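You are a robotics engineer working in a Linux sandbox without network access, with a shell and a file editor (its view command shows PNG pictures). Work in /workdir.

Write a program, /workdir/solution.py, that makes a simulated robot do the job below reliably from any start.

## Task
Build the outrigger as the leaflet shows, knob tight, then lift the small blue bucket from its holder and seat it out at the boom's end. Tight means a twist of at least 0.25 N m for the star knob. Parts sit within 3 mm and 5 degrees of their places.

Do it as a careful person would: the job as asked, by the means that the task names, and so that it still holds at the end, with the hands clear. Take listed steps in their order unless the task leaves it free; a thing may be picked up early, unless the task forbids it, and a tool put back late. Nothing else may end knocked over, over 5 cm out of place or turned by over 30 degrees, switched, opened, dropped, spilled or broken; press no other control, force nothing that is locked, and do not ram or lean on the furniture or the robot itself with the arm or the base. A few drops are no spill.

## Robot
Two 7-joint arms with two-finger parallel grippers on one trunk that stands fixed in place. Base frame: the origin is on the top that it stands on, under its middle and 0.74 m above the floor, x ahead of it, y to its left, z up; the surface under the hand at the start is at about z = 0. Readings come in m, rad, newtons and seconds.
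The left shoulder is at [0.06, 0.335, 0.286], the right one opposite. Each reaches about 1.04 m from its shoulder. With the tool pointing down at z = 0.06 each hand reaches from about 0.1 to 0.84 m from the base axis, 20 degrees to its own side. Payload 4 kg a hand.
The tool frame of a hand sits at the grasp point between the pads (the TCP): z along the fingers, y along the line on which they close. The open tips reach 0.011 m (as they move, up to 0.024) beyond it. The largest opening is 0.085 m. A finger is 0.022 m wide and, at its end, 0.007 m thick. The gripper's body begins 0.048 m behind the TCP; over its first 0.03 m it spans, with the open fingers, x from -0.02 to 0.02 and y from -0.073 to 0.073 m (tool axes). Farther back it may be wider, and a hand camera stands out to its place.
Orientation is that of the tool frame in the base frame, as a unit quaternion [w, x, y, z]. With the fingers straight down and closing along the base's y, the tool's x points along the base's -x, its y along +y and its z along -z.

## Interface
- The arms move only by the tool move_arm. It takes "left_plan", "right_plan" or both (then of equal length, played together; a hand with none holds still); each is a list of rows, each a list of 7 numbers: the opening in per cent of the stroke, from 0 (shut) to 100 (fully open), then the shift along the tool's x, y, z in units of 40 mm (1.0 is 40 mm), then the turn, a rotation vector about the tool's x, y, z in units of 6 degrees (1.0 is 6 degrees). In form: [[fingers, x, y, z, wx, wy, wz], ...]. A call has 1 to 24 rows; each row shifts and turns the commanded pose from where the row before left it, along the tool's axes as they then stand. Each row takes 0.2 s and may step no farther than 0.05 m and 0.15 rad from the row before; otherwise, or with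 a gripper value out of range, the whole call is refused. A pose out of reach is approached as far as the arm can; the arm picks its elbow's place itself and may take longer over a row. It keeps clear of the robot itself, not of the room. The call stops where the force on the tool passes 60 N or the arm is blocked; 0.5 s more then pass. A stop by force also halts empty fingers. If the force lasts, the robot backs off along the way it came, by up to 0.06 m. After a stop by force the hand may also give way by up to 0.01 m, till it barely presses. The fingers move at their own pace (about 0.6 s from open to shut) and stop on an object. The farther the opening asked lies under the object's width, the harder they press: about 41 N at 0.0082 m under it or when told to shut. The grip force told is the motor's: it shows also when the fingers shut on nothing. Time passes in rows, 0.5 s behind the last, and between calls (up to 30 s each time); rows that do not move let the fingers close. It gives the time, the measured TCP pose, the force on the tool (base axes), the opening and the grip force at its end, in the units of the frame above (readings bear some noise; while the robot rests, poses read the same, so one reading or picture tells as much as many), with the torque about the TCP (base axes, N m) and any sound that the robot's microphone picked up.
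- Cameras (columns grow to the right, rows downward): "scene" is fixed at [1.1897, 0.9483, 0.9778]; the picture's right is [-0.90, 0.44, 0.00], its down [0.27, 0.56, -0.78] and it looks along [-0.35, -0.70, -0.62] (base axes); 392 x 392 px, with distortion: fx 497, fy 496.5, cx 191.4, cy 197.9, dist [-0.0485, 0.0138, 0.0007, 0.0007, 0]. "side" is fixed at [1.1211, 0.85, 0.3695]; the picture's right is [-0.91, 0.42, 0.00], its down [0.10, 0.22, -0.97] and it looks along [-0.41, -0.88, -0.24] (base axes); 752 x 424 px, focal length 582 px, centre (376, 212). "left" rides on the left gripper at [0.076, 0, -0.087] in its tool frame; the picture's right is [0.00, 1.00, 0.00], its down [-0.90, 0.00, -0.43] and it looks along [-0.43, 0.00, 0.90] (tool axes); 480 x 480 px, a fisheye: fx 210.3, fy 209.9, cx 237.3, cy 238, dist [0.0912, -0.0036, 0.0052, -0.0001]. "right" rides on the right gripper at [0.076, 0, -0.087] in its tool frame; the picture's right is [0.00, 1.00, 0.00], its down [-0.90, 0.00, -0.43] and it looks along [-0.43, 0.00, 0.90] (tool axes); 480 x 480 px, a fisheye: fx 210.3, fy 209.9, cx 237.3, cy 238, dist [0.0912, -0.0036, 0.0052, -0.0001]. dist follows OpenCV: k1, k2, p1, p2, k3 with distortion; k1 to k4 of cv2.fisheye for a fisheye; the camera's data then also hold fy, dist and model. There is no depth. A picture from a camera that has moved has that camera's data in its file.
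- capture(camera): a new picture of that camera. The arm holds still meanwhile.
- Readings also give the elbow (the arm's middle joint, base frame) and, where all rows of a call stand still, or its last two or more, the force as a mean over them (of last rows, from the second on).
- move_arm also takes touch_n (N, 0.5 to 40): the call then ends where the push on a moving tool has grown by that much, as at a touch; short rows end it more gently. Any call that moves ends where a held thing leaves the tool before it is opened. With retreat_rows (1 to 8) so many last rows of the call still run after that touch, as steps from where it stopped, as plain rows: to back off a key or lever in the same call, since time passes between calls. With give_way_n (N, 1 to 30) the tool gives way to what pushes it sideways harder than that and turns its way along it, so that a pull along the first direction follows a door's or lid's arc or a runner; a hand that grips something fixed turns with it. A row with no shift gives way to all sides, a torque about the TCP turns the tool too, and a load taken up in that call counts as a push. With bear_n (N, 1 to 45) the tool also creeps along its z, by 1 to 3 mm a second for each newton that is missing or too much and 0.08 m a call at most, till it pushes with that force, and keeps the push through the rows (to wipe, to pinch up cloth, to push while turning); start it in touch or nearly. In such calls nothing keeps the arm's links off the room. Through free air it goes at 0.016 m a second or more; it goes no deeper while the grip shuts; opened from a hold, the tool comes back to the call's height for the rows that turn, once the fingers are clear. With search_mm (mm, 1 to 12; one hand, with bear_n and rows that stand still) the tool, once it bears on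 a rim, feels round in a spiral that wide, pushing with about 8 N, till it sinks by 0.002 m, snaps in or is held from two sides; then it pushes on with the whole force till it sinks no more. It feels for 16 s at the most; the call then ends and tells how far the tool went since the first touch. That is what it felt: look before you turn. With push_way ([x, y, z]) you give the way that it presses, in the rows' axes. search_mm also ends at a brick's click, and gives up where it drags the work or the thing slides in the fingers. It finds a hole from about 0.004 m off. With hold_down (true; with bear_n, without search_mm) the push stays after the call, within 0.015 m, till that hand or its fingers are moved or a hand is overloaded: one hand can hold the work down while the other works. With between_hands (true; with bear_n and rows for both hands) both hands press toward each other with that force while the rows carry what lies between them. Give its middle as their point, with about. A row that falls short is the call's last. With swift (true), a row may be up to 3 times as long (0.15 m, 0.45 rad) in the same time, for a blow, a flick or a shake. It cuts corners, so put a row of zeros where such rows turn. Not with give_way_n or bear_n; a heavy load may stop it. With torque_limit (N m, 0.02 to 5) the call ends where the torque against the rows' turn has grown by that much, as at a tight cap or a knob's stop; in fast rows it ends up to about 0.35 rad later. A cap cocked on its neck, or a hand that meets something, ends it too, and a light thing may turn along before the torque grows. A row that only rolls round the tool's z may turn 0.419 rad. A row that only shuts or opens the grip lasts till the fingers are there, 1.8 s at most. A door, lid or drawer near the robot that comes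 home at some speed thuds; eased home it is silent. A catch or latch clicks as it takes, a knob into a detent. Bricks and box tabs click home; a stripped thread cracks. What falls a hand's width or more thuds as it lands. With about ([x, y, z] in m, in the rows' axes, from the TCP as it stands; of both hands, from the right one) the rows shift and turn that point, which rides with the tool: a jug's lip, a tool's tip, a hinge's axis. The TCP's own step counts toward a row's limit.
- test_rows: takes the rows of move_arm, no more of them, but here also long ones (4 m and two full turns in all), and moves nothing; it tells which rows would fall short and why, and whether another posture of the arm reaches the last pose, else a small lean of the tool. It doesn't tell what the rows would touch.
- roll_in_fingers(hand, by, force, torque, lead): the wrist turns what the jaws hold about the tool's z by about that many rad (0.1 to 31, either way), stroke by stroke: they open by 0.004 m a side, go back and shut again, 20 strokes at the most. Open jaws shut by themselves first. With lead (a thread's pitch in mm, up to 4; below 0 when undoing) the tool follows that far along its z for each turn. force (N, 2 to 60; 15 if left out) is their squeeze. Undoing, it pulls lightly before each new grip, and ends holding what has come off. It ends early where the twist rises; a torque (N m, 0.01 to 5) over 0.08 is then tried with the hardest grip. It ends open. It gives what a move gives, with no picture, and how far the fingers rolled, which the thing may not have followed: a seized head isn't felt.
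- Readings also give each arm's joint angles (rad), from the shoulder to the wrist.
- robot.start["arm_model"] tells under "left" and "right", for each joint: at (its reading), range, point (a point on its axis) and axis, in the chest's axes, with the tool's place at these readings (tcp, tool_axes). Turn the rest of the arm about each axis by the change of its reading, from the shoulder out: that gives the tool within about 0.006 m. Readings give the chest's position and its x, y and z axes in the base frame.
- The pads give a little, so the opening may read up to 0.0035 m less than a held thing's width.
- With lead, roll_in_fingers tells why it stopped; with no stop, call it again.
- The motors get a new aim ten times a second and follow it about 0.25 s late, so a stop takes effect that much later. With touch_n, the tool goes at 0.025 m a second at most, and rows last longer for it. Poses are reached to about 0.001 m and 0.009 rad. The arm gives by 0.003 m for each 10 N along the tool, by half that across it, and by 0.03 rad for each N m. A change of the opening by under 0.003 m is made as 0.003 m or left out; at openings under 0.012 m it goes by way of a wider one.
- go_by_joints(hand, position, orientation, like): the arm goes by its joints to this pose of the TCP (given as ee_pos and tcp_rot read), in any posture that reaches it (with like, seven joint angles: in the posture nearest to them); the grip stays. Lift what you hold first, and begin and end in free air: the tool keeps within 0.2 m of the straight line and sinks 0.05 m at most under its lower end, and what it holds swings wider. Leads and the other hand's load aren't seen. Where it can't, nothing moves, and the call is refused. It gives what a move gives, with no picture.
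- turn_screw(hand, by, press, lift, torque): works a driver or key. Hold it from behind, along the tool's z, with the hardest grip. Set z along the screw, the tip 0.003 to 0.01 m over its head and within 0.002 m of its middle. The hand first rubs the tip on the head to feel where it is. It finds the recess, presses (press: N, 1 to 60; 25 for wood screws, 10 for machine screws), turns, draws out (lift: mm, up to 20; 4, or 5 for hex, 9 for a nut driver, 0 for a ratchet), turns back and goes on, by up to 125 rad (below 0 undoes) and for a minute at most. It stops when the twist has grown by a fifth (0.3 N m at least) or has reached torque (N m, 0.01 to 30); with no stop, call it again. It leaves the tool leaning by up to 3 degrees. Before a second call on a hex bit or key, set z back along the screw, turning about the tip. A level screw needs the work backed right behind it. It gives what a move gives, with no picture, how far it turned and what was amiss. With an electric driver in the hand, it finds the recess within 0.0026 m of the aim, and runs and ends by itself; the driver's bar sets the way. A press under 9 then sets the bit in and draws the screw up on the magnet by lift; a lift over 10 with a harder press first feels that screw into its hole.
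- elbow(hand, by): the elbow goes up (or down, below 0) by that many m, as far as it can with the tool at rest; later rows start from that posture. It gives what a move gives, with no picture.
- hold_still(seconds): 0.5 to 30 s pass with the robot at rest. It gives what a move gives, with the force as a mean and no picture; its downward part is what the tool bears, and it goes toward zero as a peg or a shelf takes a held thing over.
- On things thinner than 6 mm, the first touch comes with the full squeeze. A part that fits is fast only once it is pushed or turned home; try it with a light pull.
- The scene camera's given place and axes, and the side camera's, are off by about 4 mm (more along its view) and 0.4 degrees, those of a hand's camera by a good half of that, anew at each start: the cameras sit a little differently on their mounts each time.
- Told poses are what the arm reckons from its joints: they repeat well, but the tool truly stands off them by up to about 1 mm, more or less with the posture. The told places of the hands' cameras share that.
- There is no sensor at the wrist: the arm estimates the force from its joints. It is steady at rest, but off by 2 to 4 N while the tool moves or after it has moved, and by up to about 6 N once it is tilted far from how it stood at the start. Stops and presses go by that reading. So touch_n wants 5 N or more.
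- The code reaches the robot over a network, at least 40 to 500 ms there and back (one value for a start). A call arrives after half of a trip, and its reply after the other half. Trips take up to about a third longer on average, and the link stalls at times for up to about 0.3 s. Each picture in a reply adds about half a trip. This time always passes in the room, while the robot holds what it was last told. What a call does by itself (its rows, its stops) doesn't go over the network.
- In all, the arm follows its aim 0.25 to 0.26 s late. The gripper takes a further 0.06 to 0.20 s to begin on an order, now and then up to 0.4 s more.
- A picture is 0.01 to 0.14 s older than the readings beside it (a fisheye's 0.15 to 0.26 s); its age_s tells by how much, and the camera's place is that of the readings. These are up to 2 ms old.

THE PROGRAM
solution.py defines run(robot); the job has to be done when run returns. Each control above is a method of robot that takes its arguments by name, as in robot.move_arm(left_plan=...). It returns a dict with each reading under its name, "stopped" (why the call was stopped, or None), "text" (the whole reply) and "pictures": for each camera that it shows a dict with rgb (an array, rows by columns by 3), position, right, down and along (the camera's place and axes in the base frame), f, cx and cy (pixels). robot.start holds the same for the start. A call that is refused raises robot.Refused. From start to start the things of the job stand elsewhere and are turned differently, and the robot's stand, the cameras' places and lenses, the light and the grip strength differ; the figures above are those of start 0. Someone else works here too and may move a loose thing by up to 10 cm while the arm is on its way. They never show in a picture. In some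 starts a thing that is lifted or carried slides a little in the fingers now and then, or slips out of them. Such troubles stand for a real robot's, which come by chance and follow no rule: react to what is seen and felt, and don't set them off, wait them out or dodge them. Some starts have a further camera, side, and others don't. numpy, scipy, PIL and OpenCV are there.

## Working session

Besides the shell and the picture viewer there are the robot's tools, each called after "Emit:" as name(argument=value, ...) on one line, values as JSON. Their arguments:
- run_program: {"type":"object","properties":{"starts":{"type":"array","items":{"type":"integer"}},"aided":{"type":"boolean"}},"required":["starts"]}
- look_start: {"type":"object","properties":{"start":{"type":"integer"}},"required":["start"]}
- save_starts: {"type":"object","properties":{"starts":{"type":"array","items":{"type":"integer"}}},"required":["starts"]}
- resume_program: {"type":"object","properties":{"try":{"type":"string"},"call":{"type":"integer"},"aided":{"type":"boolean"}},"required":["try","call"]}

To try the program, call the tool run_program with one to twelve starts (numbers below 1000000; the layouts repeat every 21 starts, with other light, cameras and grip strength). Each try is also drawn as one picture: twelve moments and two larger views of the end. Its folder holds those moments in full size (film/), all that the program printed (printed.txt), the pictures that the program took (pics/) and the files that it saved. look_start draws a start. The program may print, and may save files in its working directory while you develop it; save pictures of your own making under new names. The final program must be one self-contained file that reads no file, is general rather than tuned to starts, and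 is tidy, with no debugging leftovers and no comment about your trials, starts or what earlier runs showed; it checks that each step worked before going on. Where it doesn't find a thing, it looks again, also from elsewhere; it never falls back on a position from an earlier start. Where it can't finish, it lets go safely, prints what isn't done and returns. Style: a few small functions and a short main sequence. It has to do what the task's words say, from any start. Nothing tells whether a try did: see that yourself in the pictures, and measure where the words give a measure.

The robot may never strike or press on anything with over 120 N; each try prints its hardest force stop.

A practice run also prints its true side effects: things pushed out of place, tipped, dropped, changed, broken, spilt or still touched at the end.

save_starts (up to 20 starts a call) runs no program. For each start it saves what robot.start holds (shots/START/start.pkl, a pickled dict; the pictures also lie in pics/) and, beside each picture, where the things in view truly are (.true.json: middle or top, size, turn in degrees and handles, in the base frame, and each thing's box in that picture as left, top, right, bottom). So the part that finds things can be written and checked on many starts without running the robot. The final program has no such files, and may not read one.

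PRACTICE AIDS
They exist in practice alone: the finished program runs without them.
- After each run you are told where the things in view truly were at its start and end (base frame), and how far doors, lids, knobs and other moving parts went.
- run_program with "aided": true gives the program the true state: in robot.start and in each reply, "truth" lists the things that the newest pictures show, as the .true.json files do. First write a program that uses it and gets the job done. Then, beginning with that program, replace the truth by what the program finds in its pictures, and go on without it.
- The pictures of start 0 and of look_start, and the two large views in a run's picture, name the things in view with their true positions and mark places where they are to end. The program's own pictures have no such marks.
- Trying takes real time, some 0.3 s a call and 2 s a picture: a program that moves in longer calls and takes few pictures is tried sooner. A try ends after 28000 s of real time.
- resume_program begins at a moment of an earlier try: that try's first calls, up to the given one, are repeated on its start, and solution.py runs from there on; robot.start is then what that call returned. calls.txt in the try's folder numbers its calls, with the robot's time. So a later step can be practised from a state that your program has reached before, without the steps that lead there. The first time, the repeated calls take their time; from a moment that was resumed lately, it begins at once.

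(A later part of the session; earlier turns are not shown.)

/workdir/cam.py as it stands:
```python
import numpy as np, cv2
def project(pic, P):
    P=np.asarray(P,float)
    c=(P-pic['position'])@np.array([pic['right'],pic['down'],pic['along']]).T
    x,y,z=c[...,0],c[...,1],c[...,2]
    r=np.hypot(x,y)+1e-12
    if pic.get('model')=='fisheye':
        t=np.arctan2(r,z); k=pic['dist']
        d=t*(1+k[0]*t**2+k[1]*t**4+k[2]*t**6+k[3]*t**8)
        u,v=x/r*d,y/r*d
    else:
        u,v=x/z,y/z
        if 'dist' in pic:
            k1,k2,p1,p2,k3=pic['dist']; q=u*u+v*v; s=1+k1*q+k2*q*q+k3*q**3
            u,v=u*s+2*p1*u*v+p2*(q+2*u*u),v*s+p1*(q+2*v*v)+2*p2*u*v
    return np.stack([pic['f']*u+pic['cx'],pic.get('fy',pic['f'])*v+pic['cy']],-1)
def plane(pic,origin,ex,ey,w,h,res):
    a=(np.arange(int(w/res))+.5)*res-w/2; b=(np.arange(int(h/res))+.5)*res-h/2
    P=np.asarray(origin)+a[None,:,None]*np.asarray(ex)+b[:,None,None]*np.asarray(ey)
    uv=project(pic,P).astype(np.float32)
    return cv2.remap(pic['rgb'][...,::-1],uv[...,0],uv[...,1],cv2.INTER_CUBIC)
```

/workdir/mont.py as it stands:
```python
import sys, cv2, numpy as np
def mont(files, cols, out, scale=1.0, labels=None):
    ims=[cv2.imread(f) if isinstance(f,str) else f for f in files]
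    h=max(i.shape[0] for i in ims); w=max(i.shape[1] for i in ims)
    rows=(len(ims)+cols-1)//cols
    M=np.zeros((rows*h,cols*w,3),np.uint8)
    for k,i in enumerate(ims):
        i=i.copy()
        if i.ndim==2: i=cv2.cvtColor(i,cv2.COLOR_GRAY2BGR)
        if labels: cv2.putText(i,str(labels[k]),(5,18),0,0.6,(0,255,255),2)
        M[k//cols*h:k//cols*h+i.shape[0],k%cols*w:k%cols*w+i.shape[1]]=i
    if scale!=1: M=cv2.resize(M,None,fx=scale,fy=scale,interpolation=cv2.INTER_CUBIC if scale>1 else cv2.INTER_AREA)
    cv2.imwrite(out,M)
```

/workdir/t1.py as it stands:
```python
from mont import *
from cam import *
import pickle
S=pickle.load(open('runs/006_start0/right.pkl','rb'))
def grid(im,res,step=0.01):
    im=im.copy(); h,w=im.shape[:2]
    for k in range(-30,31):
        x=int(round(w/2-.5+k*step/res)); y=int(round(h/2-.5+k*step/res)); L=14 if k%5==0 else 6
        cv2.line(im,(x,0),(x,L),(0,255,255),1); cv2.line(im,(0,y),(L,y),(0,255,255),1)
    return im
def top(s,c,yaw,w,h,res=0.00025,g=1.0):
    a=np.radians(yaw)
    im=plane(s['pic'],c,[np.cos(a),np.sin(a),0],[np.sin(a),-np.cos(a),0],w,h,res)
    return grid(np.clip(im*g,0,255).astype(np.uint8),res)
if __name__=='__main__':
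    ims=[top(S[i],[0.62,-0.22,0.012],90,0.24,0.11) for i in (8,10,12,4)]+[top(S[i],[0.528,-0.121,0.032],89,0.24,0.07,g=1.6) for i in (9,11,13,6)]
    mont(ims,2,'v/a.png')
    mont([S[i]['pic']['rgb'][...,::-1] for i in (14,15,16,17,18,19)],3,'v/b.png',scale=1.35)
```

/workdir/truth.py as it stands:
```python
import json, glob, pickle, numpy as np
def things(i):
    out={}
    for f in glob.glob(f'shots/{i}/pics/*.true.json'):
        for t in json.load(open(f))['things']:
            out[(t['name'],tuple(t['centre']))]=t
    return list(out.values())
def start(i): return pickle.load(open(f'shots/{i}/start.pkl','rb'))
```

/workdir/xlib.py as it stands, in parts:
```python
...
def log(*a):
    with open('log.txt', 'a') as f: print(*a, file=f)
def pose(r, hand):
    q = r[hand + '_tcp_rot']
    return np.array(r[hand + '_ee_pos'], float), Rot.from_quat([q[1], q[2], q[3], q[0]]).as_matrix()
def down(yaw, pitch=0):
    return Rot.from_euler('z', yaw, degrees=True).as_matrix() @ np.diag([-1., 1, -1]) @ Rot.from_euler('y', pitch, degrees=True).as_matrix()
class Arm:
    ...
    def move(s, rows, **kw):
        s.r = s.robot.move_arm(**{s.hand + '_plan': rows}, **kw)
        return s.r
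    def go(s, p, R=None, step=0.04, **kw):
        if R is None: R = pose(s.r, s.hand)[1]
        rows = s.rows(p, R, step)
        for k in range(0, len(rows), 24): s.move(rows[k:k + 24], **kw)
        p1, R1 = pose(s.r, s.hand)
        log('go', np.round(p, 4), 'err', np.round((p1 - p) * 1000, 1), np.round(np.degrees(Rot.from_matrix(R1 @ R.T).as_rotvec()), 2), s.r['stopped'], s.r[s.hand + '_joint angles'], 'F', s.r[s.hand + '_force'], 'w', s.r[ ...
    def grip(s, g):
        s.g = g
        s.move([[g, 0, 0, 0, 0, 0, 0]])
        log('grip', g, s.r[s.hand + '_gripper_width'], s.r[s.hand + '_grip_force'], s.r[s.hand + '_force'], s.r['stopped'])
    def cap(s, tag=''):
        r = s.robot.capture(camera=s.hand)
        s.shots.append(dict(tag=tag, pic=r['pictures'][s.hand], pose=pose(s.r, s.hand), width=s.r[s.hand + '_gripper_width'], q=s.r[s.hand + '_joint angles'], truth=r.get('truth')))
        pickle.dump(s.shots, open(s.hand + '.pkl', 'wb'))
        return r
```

View /workdir/v/a.png

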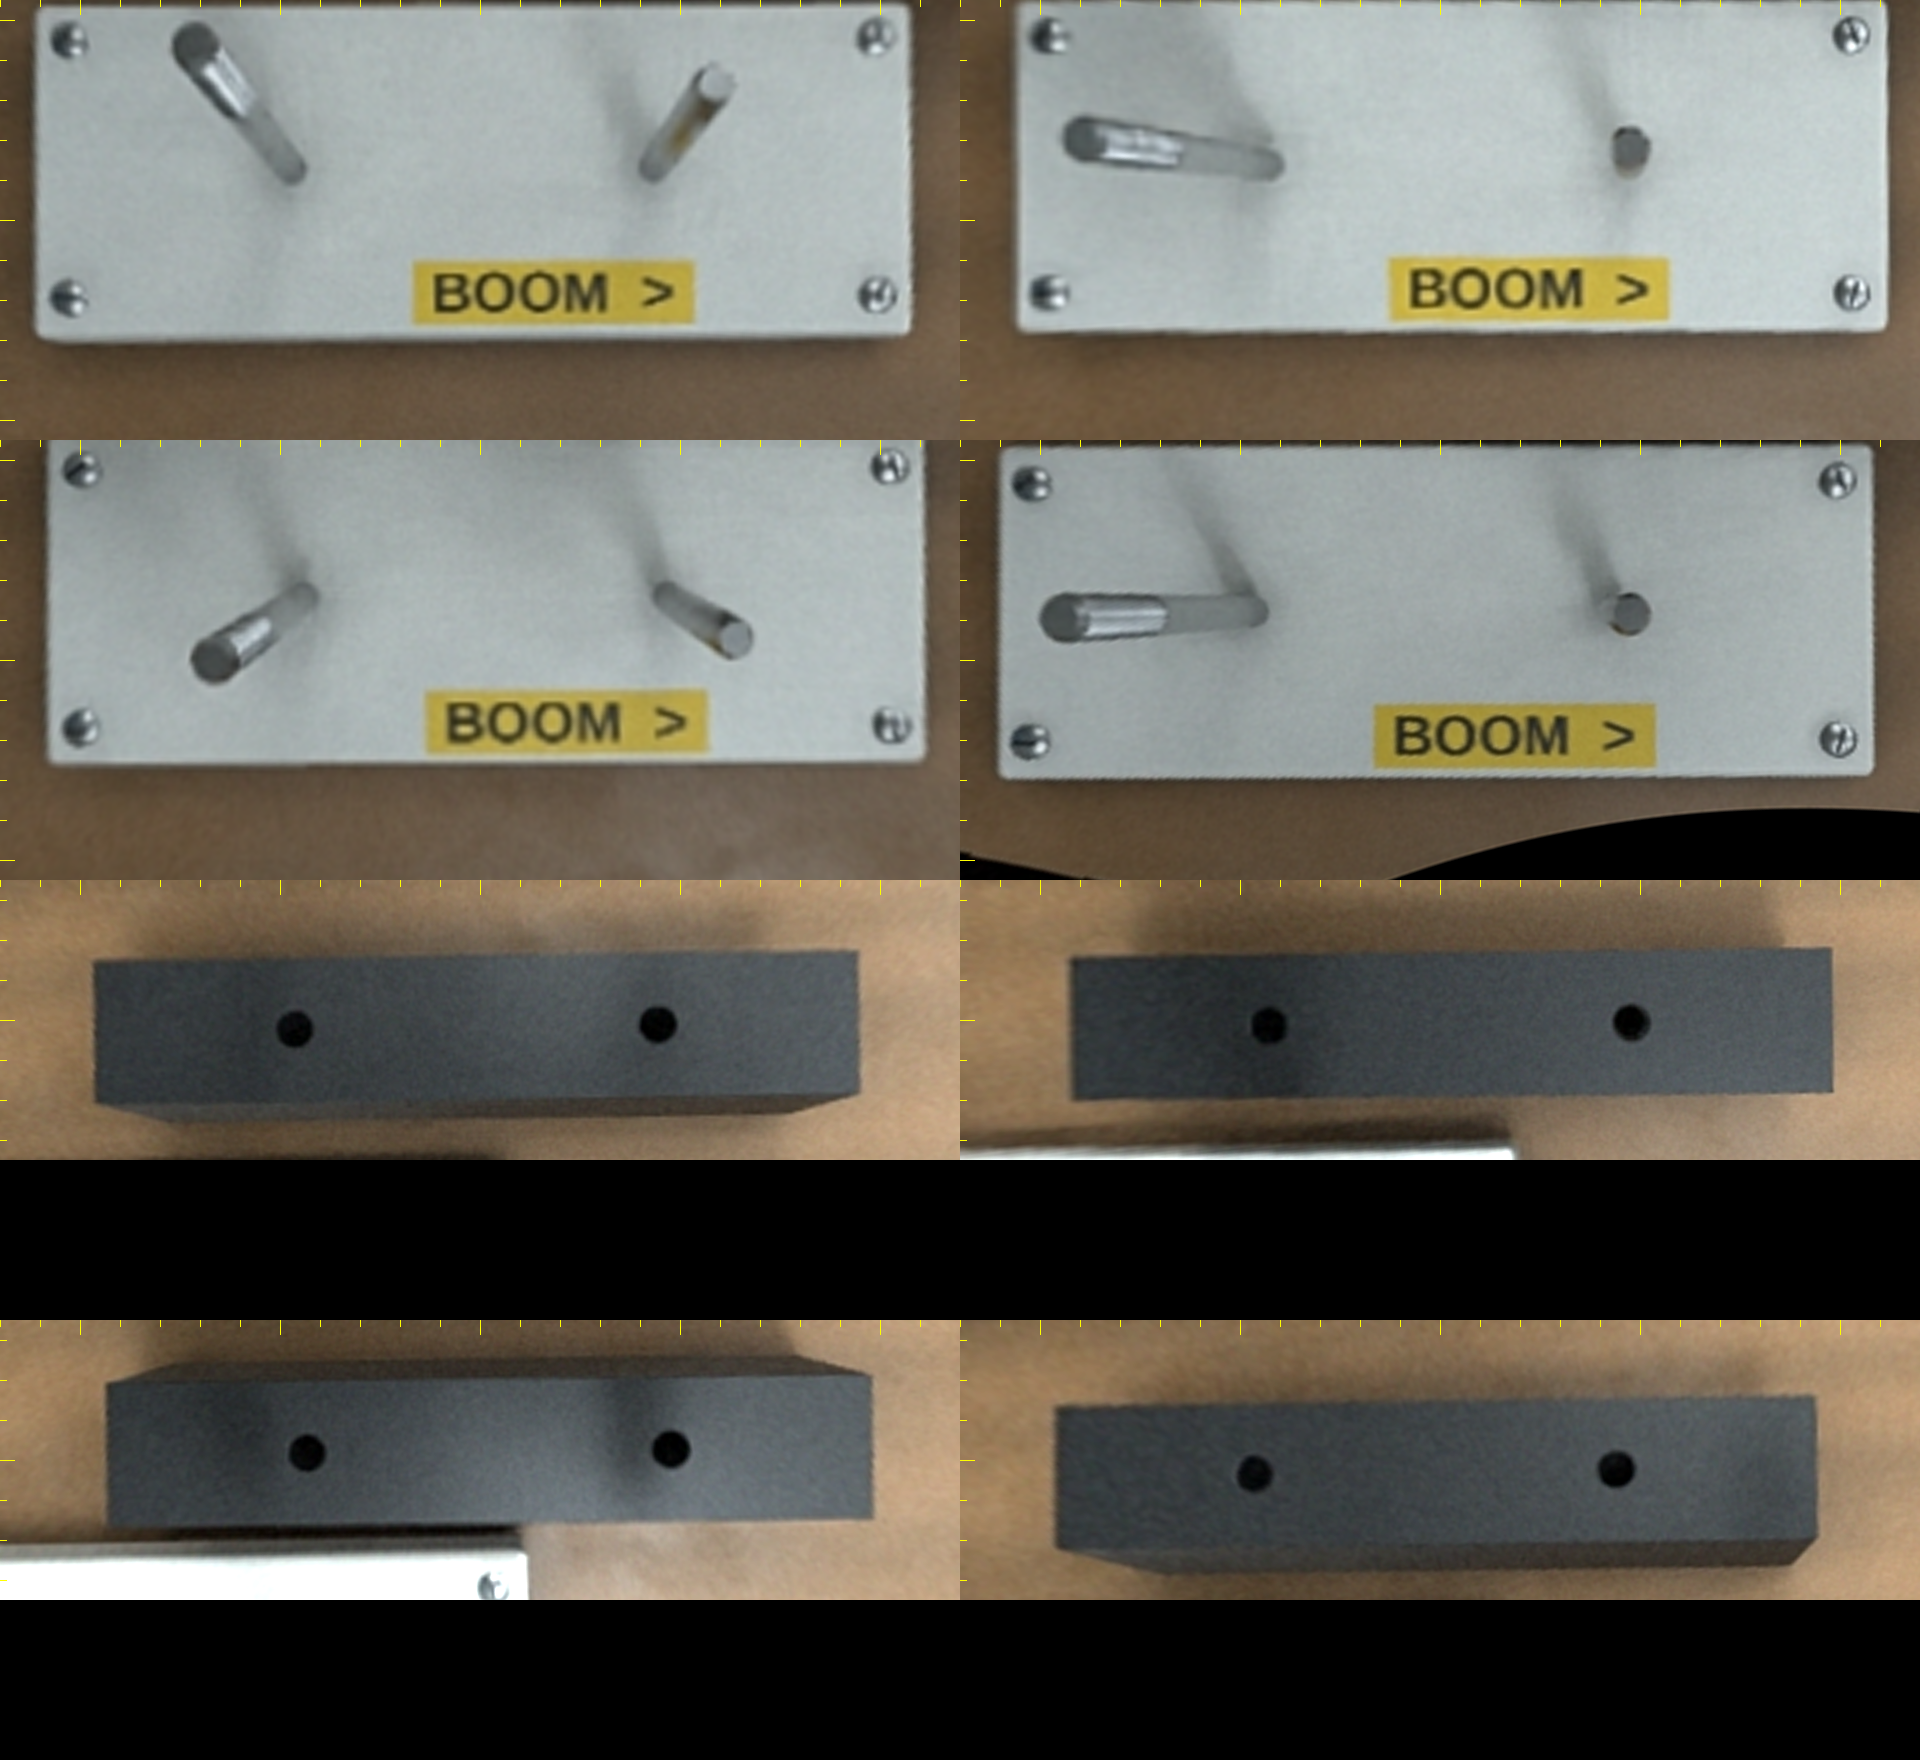

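View /workdir/v/b.png

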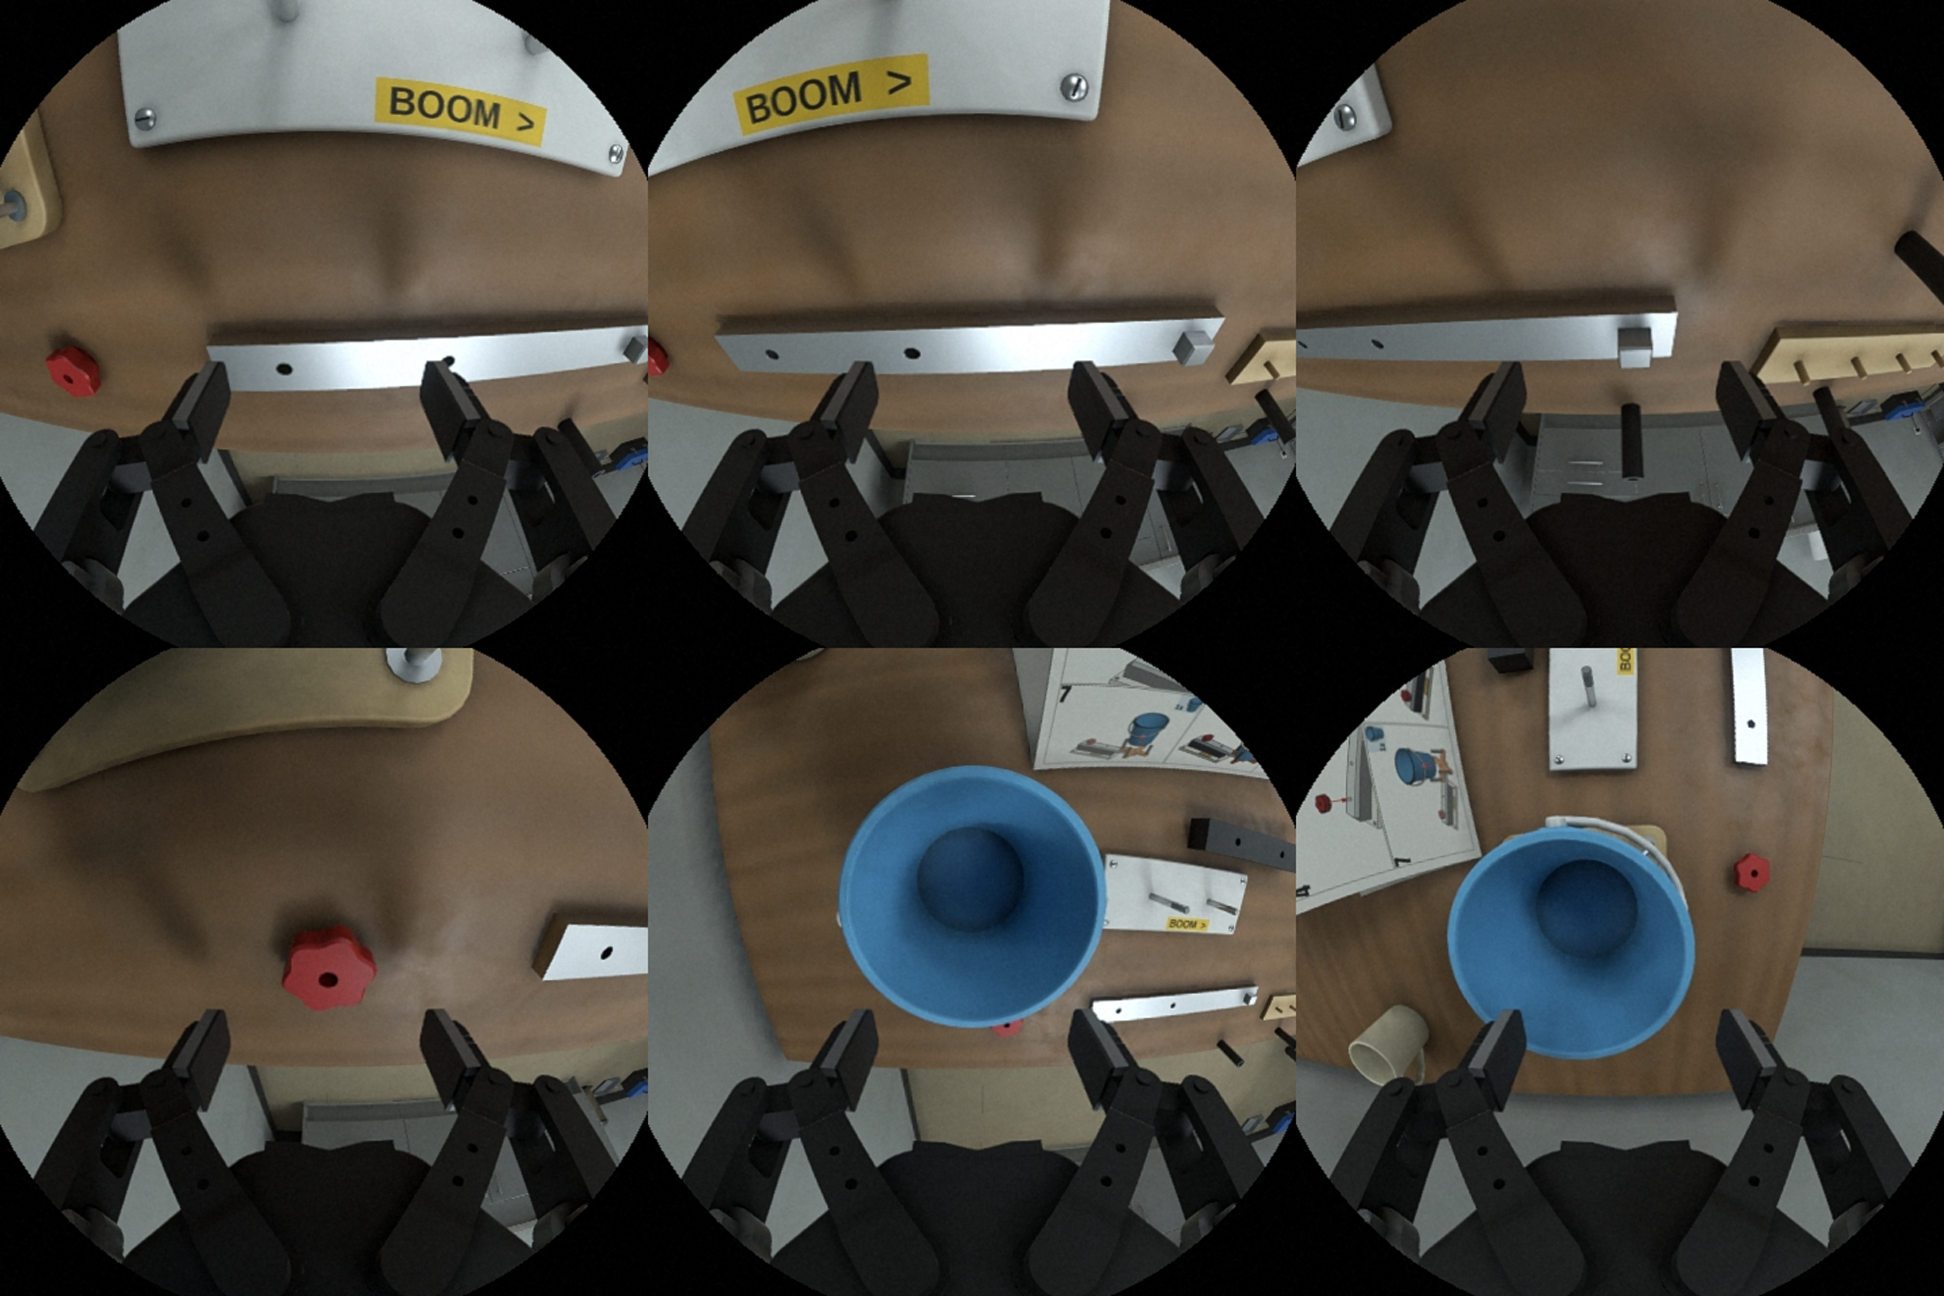

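```bash
cd /workdir; cat > t2.py <<'EOF'
import re, numpy as np
from truth import *
from xlib import down
from scipy.spatial.transform import Rotation as Rot
s=start(0)
def mk(hand):
    m=s['arm_model'][hand]
    at=np.array(m['at']); pt=np.array(m['point'])+s['chest position']; ax=np.array(m['axis']); ax/=np.linalg.norm(ax,axis=1)[:,None]
    tcp=np.array(m['tcp'])+s['chest position']; R0=np.array(m['tool_axes']).T
    def fk(q):
        R=np.eye(3); t=np.zeros(3); P=[];A=[]
        for i in range(7):
            P.append(R@pt[i]+t); A.append(R@ax[i])
            Ri=Rot.from_rotvec(ax[i]*(q[i]-at[i])).as_matrix()
            t=R@(pt[i]-Ri@pt[i])+t; R=R@Ri
        p=R@tcp+t; P=np.array(P);A=np.array(A)
        return p,R@R0,np.vstack([np.cross(A,p-P).T,A.T]),P
    return fk
fk=mk('right')
L=[l for l in open('runs/006_start0/log.txt')][:29]
Q=[np.array(s['right_joint angles'])]+[np.array(eval(re.search(r'None (\[.*?\])',l).group(1))) for l in L]
G=[np.array(re.search(r'go \[(.*?)\]',l).group(1).split(),float)+np.array(re.search(r'err \[(.*?)\]',l).group(1).split(),float)/1000 for l in L]
for k in range(1,len(Q)):
    p0,R0,_,_=fk(Q[k-1]); p1,R1,_,P=fk(Q[k]); q=Q[k-1].copy()
    w=Rot.from_matrix(R1@R0.T).as_rotvec()
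    for u in list(np.linspace(0,1,30))+[1,1]:
        p,R,J,_=fk(q)
        e=np.r_[p0+(p1-p0)*u-p,Rot.from_matrix(Rot.from_rotvec(w*u).as_matrix()@R0@R.T).as_rotvec()]
        q+=np.linalg.pinv(J)@e
    print(k,np.round((p1-G[k-1])*1000,1),np.round(q-Q[k],2),np.round(P[3],2))
EOF
python3 t2.py
```

```text
1 [-0.2  0.5  0.1] [-0.    0.   -0.01 -0.    0.    0.   -0.  ] [ 0.34 -0.38  0.59]
2 [-0.8  0.4 -0.7] [-0.01  0.   -0.02 -0.    0.01  0.   -0.01] [ 0.33 -0.34  0.61]
3 [-0.5  0.7 -0.3] [ 0.01 -0.    0.02  0.   -0.01 -0.    0.01] [ 0.31 -0.31  0.62]
4 [0.1 0.3 0.5] [-0.    0.   -0.01 -0.    0.    0.   -0.  ] [ 0.31 -0.35  0.62]
5 [-0.1  0.7 -0. ] [-0.  0. -0. -0.  0.  0. -0.] [ 0.35 -0.35  0.59]
6 [-0.4  0.8 -0.3] [ 0.01 -0.    0.03  0.   -0.01 -0.    0.01] [ 0.31 -0.3   0.62]
7 [0.  0.3 0.5] [-0.    0.   -0.01 -0.    0.    0.   -0.  ] [ 0.35 -0.3   0.59]
8 [-0.4  0.4 -0.4] [-0.    0.   -0.01 -0.    0.    0.   -0.  ] [ 0.32 -0.24  0.61]
9 [-0.  -0.5  0.4] [-0.    0.   -0.01 -0.    0.    0.   -0.  ] [ 0.35 -0.23  0.57]
10 [-0.9  0.6 -0.6] [-0.    0.   -0.01 -0.    0.01  0.   -0.  ] [ 0.34 -0.3   0.6 ]
11 [-0.2  0.8 -0.2] [-0.  0. -0. -0.  0.  0. -0.] [ 0.34 -0.3   0.6 ]
12 [0.4 0.1 0.1] [ 0.01 -0.    0.02  0.   -0.02 -0.    0.02] [ 0.31 -0.25  0.61]
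13 [-0.4  0.8  0.2] [-0.    0.   -0.01 -0.    0.    0.   -0.  ] [ 0.35 -0.29  0.59]
14 [ 0.   0.2 -0.1] [-0.01  0.   -0.01 -0.    0.01  0.   -0.01] [ 0.37 -0.38  0.56]
15 [0.4 0.5 0.7] [ 0.01 -0.01  0.02  0.   -0.02 -0.01  0.01] [ 0.35 -0.33  0.59]
16 [-0.3  0.4 -0.1] [-0.  0. -0. -0.  0.  0. -0.] [ 0.37 -0.34  0.57]
17 [-0.6  0.2 -0.2] [-0.01  0.01 -0.02 -0.    0.02  0.01 -0.01] [ 0.41 -0.4   0.51]
18 [-0.2  0.6  0.3] [ 0.01 -0.01  0.02  0.   -0.02 -0.01  0.01] [ 0.4  -0.36  0.53]
19 [-0.   0.5  0.1] [-0.  0. -0. -0.  0.  0. -0.] [ 0.39 -0.39  0.54]
20 [-0.5 -1.1 -0.6] [-0.    0.   -0.01 -0.    0.01  0.01 -0.01] [ 0.44 -0.4   0.45]
21 [-0.1  0.3  0.1] [ 0.   -0.    0.02  0.   -0.02 -0.01  0.01] [ 0.44 -0.34  0.46]
22 [-0.2  0.3 -0. ] [-0.    0.   -0.02 -0.    0.02  0.01 -0.01] [ 0.44 -0.25  0.46]
23 [-0.4  0.5 -0.1] [ 0. -0.  0.  0. -0. -0.  0.] [ 0.42 -0.38  0.5 ]
24 [-0.7  0.3 -0.6] [-0.  0. -0. -0.  0.  0. -0.] [ 0.42 -0.49  0.42]
25 [-0.7  0.1  0.6] [ 0.   -0.    0.01  0.   -0.01 -0.    0.  ] [ 0.39 -0.49  0.5 ]
26 [0.3 0.2 0.8] [-0.01  0.01 -0.02 -0.    0.02  0.01 -0.01] [ 0.32 -0.53  0.55]
27 [-0.8 -0.4  0.2] [ 0.01 -0.01  0.03  0.   -0.02 -0.01  0.01] [ 0.32 -0.49  0.58]
28 [-0.3  0.5  0.6] [-0.01  0.   -0.02 -0.    0.02  0.   -0.01] [ 0.35 -0.44  0.57]
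29 [-0.3  0.   0.6] [ 0.01 -0.    0.03  0.   -0.01 -0.    0.01] [ 0.24 -0.4   0.66]
```

```bash
cd /workdir; cat > solution.py <<'EOF'
import sys; sys.path.insert(0, '/workdir')
from xlib import *
def run(robot):
    b = Arm(robot, 'left')
    for yaw in (0, 90, 179):
        d = np.array([np.cos(np.radians(yaw)), np.sin(np.radians(yaw)), 0])
        b.go(np.array([0.529, 0.314, 0.08]) + 0.05 * d, down(yaw)); b.cap('cross')
        b.go(np.array([0.69, 0.24, 0.09]) + 0.02 * d, down(yaw)); b.cap('sleeve')
    b.go([0.6, 0.25, 0.12], down(90))
    def show(tag):
        p, R = pose(b.r, 'left')
        log(tag, np.round((p - [0.6, 0.25, 0.12]) * 1000, 1), np.round(np.degrees(Rot.from_matrix(R @ down(90).T).as_rotvec()), 2), b.r['left_force'], b.r['t'])
    for k in range(3): b.move([[100, 0, 0, 0, 0, 0, 0]]); show('zero')
    for k in range(6): b.move([[100, 0.3 / 40, 0, 0, 0, 0, 0]]); show('x+0.3')
    for k in range(6): b.move([[100, -0.3 / 40, 0, 0, 0, 0, 0]]); show('x-0.3')
    for k in range(4): b.move([[100, 0, 0.5 / 40, 0, 0, 0, 0]]); show('y+0.5')
    for k in range(4): b.move([[100, 0, 0, 0, 0, 0.2 / 6, 0]]); show('ry+0.2')
    for k in range(4): b.go([0.6, 0.25, 0.12], down(90))
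    for k in range(3): b.move([[100, 0, 0, 0.25, 0, 0, 0]], touch_n=6); show('z+10 touch')
    for k in range(3): b.move([[100, 0, 0, -0.25, 0, 0, 0]]); show('z-10')
    b.go([0.6, 0.2, 0.12], down(0))
    b.go([0.6, 0.15, 0.12], down(0))
    a = Arm(robot, 'right')
    a.go([0.62, -0.2, 0.3], down(0))
    a.go([0.62, -0.25, 0.2], down(-100))
    a.go([0.62, -0.25, 0.2], down(-200))
    a.go([0.62, -0.2, 0.2], down(-270))
    a.go([0.62, -0.08, 0.16], down(-270, -35))
    for g in (100, 50, 20):
        b.grip(g); a.cap('gripx'); a.shots[-1]['other'] = pose(b.r, 'left')
    b.go([0.6, 0.15, 0.12], down(90))
    for g in (100, 70, 50, 20, 0):
        b.grip(g); a.cap('gripy'); a.shots[-1]['other'] = pose(b.r, 'left')
    a.cap('x')
EOF
```

```text
(no output)
```

Emit:
run_program(starts=[0])

```text
start 0: the program ran to its end; ended at 77 s after 71 calls; force stops 0; side effects: none; picture: runs/007_start0/film.png
truly, at the start (base frame, m): riser block middle [0.528, -0.121, 0.016], turned 89.0 degrees; boom middle [0.755, -0.159, 0.013], turned 93.0 degrees; carrier cross middle [0.529, 0.314, 0.024], turned -159.0 degrees; small bucket middle [0.596, -0.473, 0.082], turned 93.0 degrees; guide sleeve middle [0.854, -0.022, 0.029], turned -43.0 degrees; guide sleeve middle [0.843, 0.149, 0.029], turned -10.0 degrees; guide sleeve middle [0.691, 0.119, 0.029], turned -63.0 degrees; guide sleeve middle [0.708, 0.253, 0.029], turned -96.0 degrees; star knob middle [0.773, -0.427, 0.009], turned -78.0 degrees; outrigger leaflet middle [0.356, -0.217, 0.133], turned 99.0 degrees; small bucket handle middle [0.65, -0.47, 0.109], turned to -25.0 degrees (shut -25.0, open 205.0); small bucket holder middle [0.596, -0.473, 0.03], turned 93.0 degrees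; calculator middle [0.31, 0.35, 0.01], turned 104.0 degrees
truly, at the end (base frame, m): riser block middle [0.528, -0.121, 0.016], turned 89.0 degrees; boom middle [0.755, -0.159, 0.013], turned 93.0 degrees; carrier cross middle [0.529, 0.314, 0.024], turned -159.0 degrees; small bucket middle [0.596, -0.473, 0.082], turned 93.0 degrees; guide sleeve middle [0.854, -0.022, 0.029], turned -43.0 degrees; guide sleeve middle [0.843, 0.149, 0.029], turned -10.0 degrees; guide sleeve middle [0.691, 0.119, 0.029], turned -63.0 degrees; guide sleeve middle [0.708, 0.253, 0.029], turned -96.0 degrees; star knob middle [0.773, -0.427, 0.009], turned -78.0 degrees; peg strip middle [0.78, 0.16, 0.013], turned 90.0 degrees; outrigger leaflet middle [0.356, -0.217, 0.133], turned 99.0 degrees; calculator middle [0.31, 0.35, 0.01], turned 104.0 degrees; small bucket handle middle [0.65, -0.47, 0.109], turned to -25.0 degrees (shut -25.0, open 205.0); small bucket holder middle [0.596, -0.473, 0.03], turned 93.0 degrees
truly, parts that move: small bucket handle turns from -25 (shut) to 205 (open) degrees: -25 at the start, -25 to -25 on the way, -25 at the end
```

```bash
cd /workdir; sed -n 7,200p runs/007_start0/log.txt | cut -c1-110; cat > t3.py <<'EOF'
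from t1 import *
L=pickle.load(open('runs/007_start0/left.pkl','rb'))
Rr=pickle.load(open('runs/007_start0/right.pkl','rb'))
ims=[top(L[i],[0.529,0.314,0.012],21,0.19,0.19,res=0.0003) for i in (0,2,4)]+[cv2.resize(L[i]['pic']['rgb'][...,::-1],(633,633)) for i in (0,1,3)]
mont(ims,3,'v/a.png')
ims=[]
for i in (0,1,2,3,5,6):
    s=Rr[i]; p,R=s['other']
    ex=R[:,0] if s['tag']=='gripx' else R[:,1]
    ims.append(grid(np.clip(1.5*plane(s['pic'],p-0.1*R[:,2],ex,R[:,2],0.26,0.26,0.0004),0,255).astype(np.uint8),0.0004))
mont(ims,3,'v/b.png')
EOF
python3 t3.py
```

```text
go [0.6  0.25 0.12] err [0.8 0.  1. ] [ 0.16 -0.16 -0.32] None [0.164, 0.73, 0.033, 1.41, -0.024, 1.0, 1.45] F
zero [ 0.8 -0.2  1. ] [ 0.16 -0.16 -0.16] [-0.7, -3.1, -1.6] 18.7
zero [ 0.8 -0.1  1. ] [ 0.16 -0.16 -0.16] [-0.6, -2.9, -1.4] 19.6
zero [ 0.8 -0.1  1. ] [ 0.16 -0.16 -0.16] [-0.7, -2.8, -1.6] 20.4
x+0.3 [ 0.8 -0.1  1. ] [ 0.16 -0.16 -0.16] [-0.6, -2.9, -1.6] 21.3
x+0.3 [ 0.3 -1.2  0.6] [ 0.16 -0.16 -0.16] [-1.3, -2.4, -1.5] 22.1
x+0.3 [ 0.4 -1.1  0.8] [ 0.16 -0.16 -0.16] [-1.3, -2.7, -1.6] 22.9
x+0.3 [ 0.4 -1.2  0.7] [ 0.16 -0.16 -0.16] [-1.5, -2.5, -1.5] 23.8
x+0.3 [ 0.4 -1.1  0.7] [ 0.16 -0.16 -0.16] [-1.2, -2.7, -1.7] 24.7
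x+0.3 [-0.2 -1.9  0.6] [ 0.16 -0.16 -0.16] [-1.2, -2.4, -2.4] 25.5
x-0.3 [-0.2 -1.9  0.8] [ 0.16 -0.16 -0.16] [-0.8, -2.4, -2.5] 26.4
x-0.3 [ 0.3 -1.   0.8] [ 0.16 -0.16 -0.16] [-1.0, -3.1, -2.1] 27.2
x-0.3 [ 0.2 -1.   0.7] [ 0.16 -0.16 -0.16] [-0.8, -2.9, -2.1] 28.1
x-0.3 [ 0.3 -1.1  0.8] [ 0.16 -0.16 -0.16] [-0.9, -3.1, -2.1] 28.9
x-0.3 [ 0.2 -1.1  0.8] [ 0.16 -0.16 -0.16] [-1.2, -3.0, -2.3] 29.8
x-0.3 [ 0.8 -0.2  0.8] [ 0.16 -0.16 -0.16] [-0.8, -3.3, -1.5] 30.6
y+0.5 [-0.3  0.2  0.6] [ 0.16 -0.16 -0.16] [0.0, -2.3, -1.3] 31.5
y+0.5 [-0.3  0.2  0.7] [ 0.16 -0.16 -0.16] [-0.1, -2.1, -1.4] 32.3
y+0.5 [-1.5 -0.3  0.6] [ 0.16 -0.16 -0.16] [1.6, -0.7, -0.8] 33.2
y+0.5 [-1.5 -0.2  0.5] [ 0.16 -0.16 -0.16] [1.5, -0.6, -0.5] 34.0
ry+0.2 [-1.5 -0.2  0.5] [ 0.16 -0.16 -0.16] [1.3, -0.6, -0.6] 34.9
ry+0.2 [-1.4  0.   0.5] [-0.41  0.08 -0.16] [2.3, -1.9, -0.3] 35.7
ry+0.2 [-1.4 -0.1  0.4] [-0.41  0.08 -0.16] [2.1, -1.9, -0.5] 36.6
ry+0.2 [-1.5  0.   0.4] [-0.97 -0.16 -0.16] [0.2, -1.8, 0.2] 37.4
go [0.6  0.25 0.12] err [-0.4  0.   0.8] [ 0.08 -0.24  0.32] None [0.166, 0.726, 0.035, 1.414, -0.024, 0.998, 
go [0.6  0.25 0.12] err [-0.3 -0.2  0. ] [ 0.32  0.32 -0.16] None [0.166, 0.733, 0.033, 1.405, -0.021, 1.009, 
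go [0.6  0.25 0.12] err [ 0.7 -0.1 -0.3] [-0.41 -0.08 -0.16] None [0.155, 0.733, 0.026, 1.407, -0.03, 1.002, 1
go [0.6  0.25 0.12] err [-0.4  0.6 -0.4] [ 0.08 -0.24  0.32] None [0.164, 0.728, 0.033, 1.415, -0.024, 0.995, 
z+10 touch [ -0.3   0.6 -10.3] [ 0.08 -0.24  0.32] [-1.4, -2.1, -0.2] 41.9
z+10 touch [ -0.6   0.9 -20.7] [ 0.08 -0.08  0.32] [0.4, -0.9, 0.9] 43.0
z+10 touch [ -0.6   0.7 -30.3] [ 0.08 -0.24  0.32] [-0.3, -1.8, -0.4] 44.0
z-10 [ -0.1   0.6 -20.2] [ 0.08 -0.24  0.32] [0.0, -1.1, -0.4] 44.9
z-10 [-0.7  0.7 -9.6] [ 0.08 -0.24  0.32] [-1.1, -0.2, -0.2] 45.7
z-10 [-0.4  0.2  0.2] [ 0.08 -0.24  0.32] [-0.7, -2.0, -1.1] 46.5
go [0.6  0.2  0.12] err [-0.1  0.  -0.3] [ 0.23  0.11 -0.46] None [0.042, 0.787, -0.356, 1.356, 0.291, 1.051, 
go [0.6  0.15 0.12] err [0.6 0.6 0.5] [0.34 0.   0.34] None [0.138, 0.815, -0.353, 1.293, 0.293, 1.084, 2.611]
go [ 0.62 -0.2   0.3 ] err [-0.1 -0.1 -0.6] [0.11 0.23 0.11] None [-0.106, 0.806, -0.895, 0.899, 0.597, 1.651,
go [ 0.62 -0.25  0.2 ] err [-0.6  0.4  0. ] [-0.09 -0.07 -0.23] None [-0.11, 0.747, -0.51, 1.197, 0.356, 1.283
go [ 0.62 -0.25  0.2 ] err [ 0.4 -0.4  1. ] [ 0.23 -0.04  0.19] None [0.094, 0.693, -0.082, 1.203, 0.051, 1.24
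go [ 0.62 -0.2   0.2 ] err [0.1 0.2 0.2] [-0.08 -0.24 -0.16] None [0.326, 0.71, 0.195, 1.173, -0.131, 1.267, -
go [ 0.62 -0.08  0.16] err [0.  0.1 0.3] [-0.28  0.11  0.2 ] None [0.061, 0.799, -0.124, 1.333, -0.614, 1.016,
grip 100 0.0853 0.0 [-1.6, -0.2, -0.2] None
grip 50 0.0429 0.0 [-1.0, -0.7, -0.5] None
grip 20 0.0168 0.1 [-0.8, -0.9, -0.5] None
go [0.6  0.15 0.12] err [ 0.2 -0.2 -0.6] [0.   0.16 0.16] None [0.342, 0.782, 0.04, 1.306, -0.033, 1.056, 1.27
grip 100 0.0853 0.1 [-1.4, -1.4, 0.2] None
grip 70 0.0592 0.1 [-1.4, -1.7, 0.2] None
grip 50 0.0423 0.1 [-1.3, -1.6, 0.3] None
grip 20 0.0171 0.0 [-1.5, -1.6, 0.0] None
grip 0 0.0 30.3 [-1.5, -1.6, 0.2] None
```

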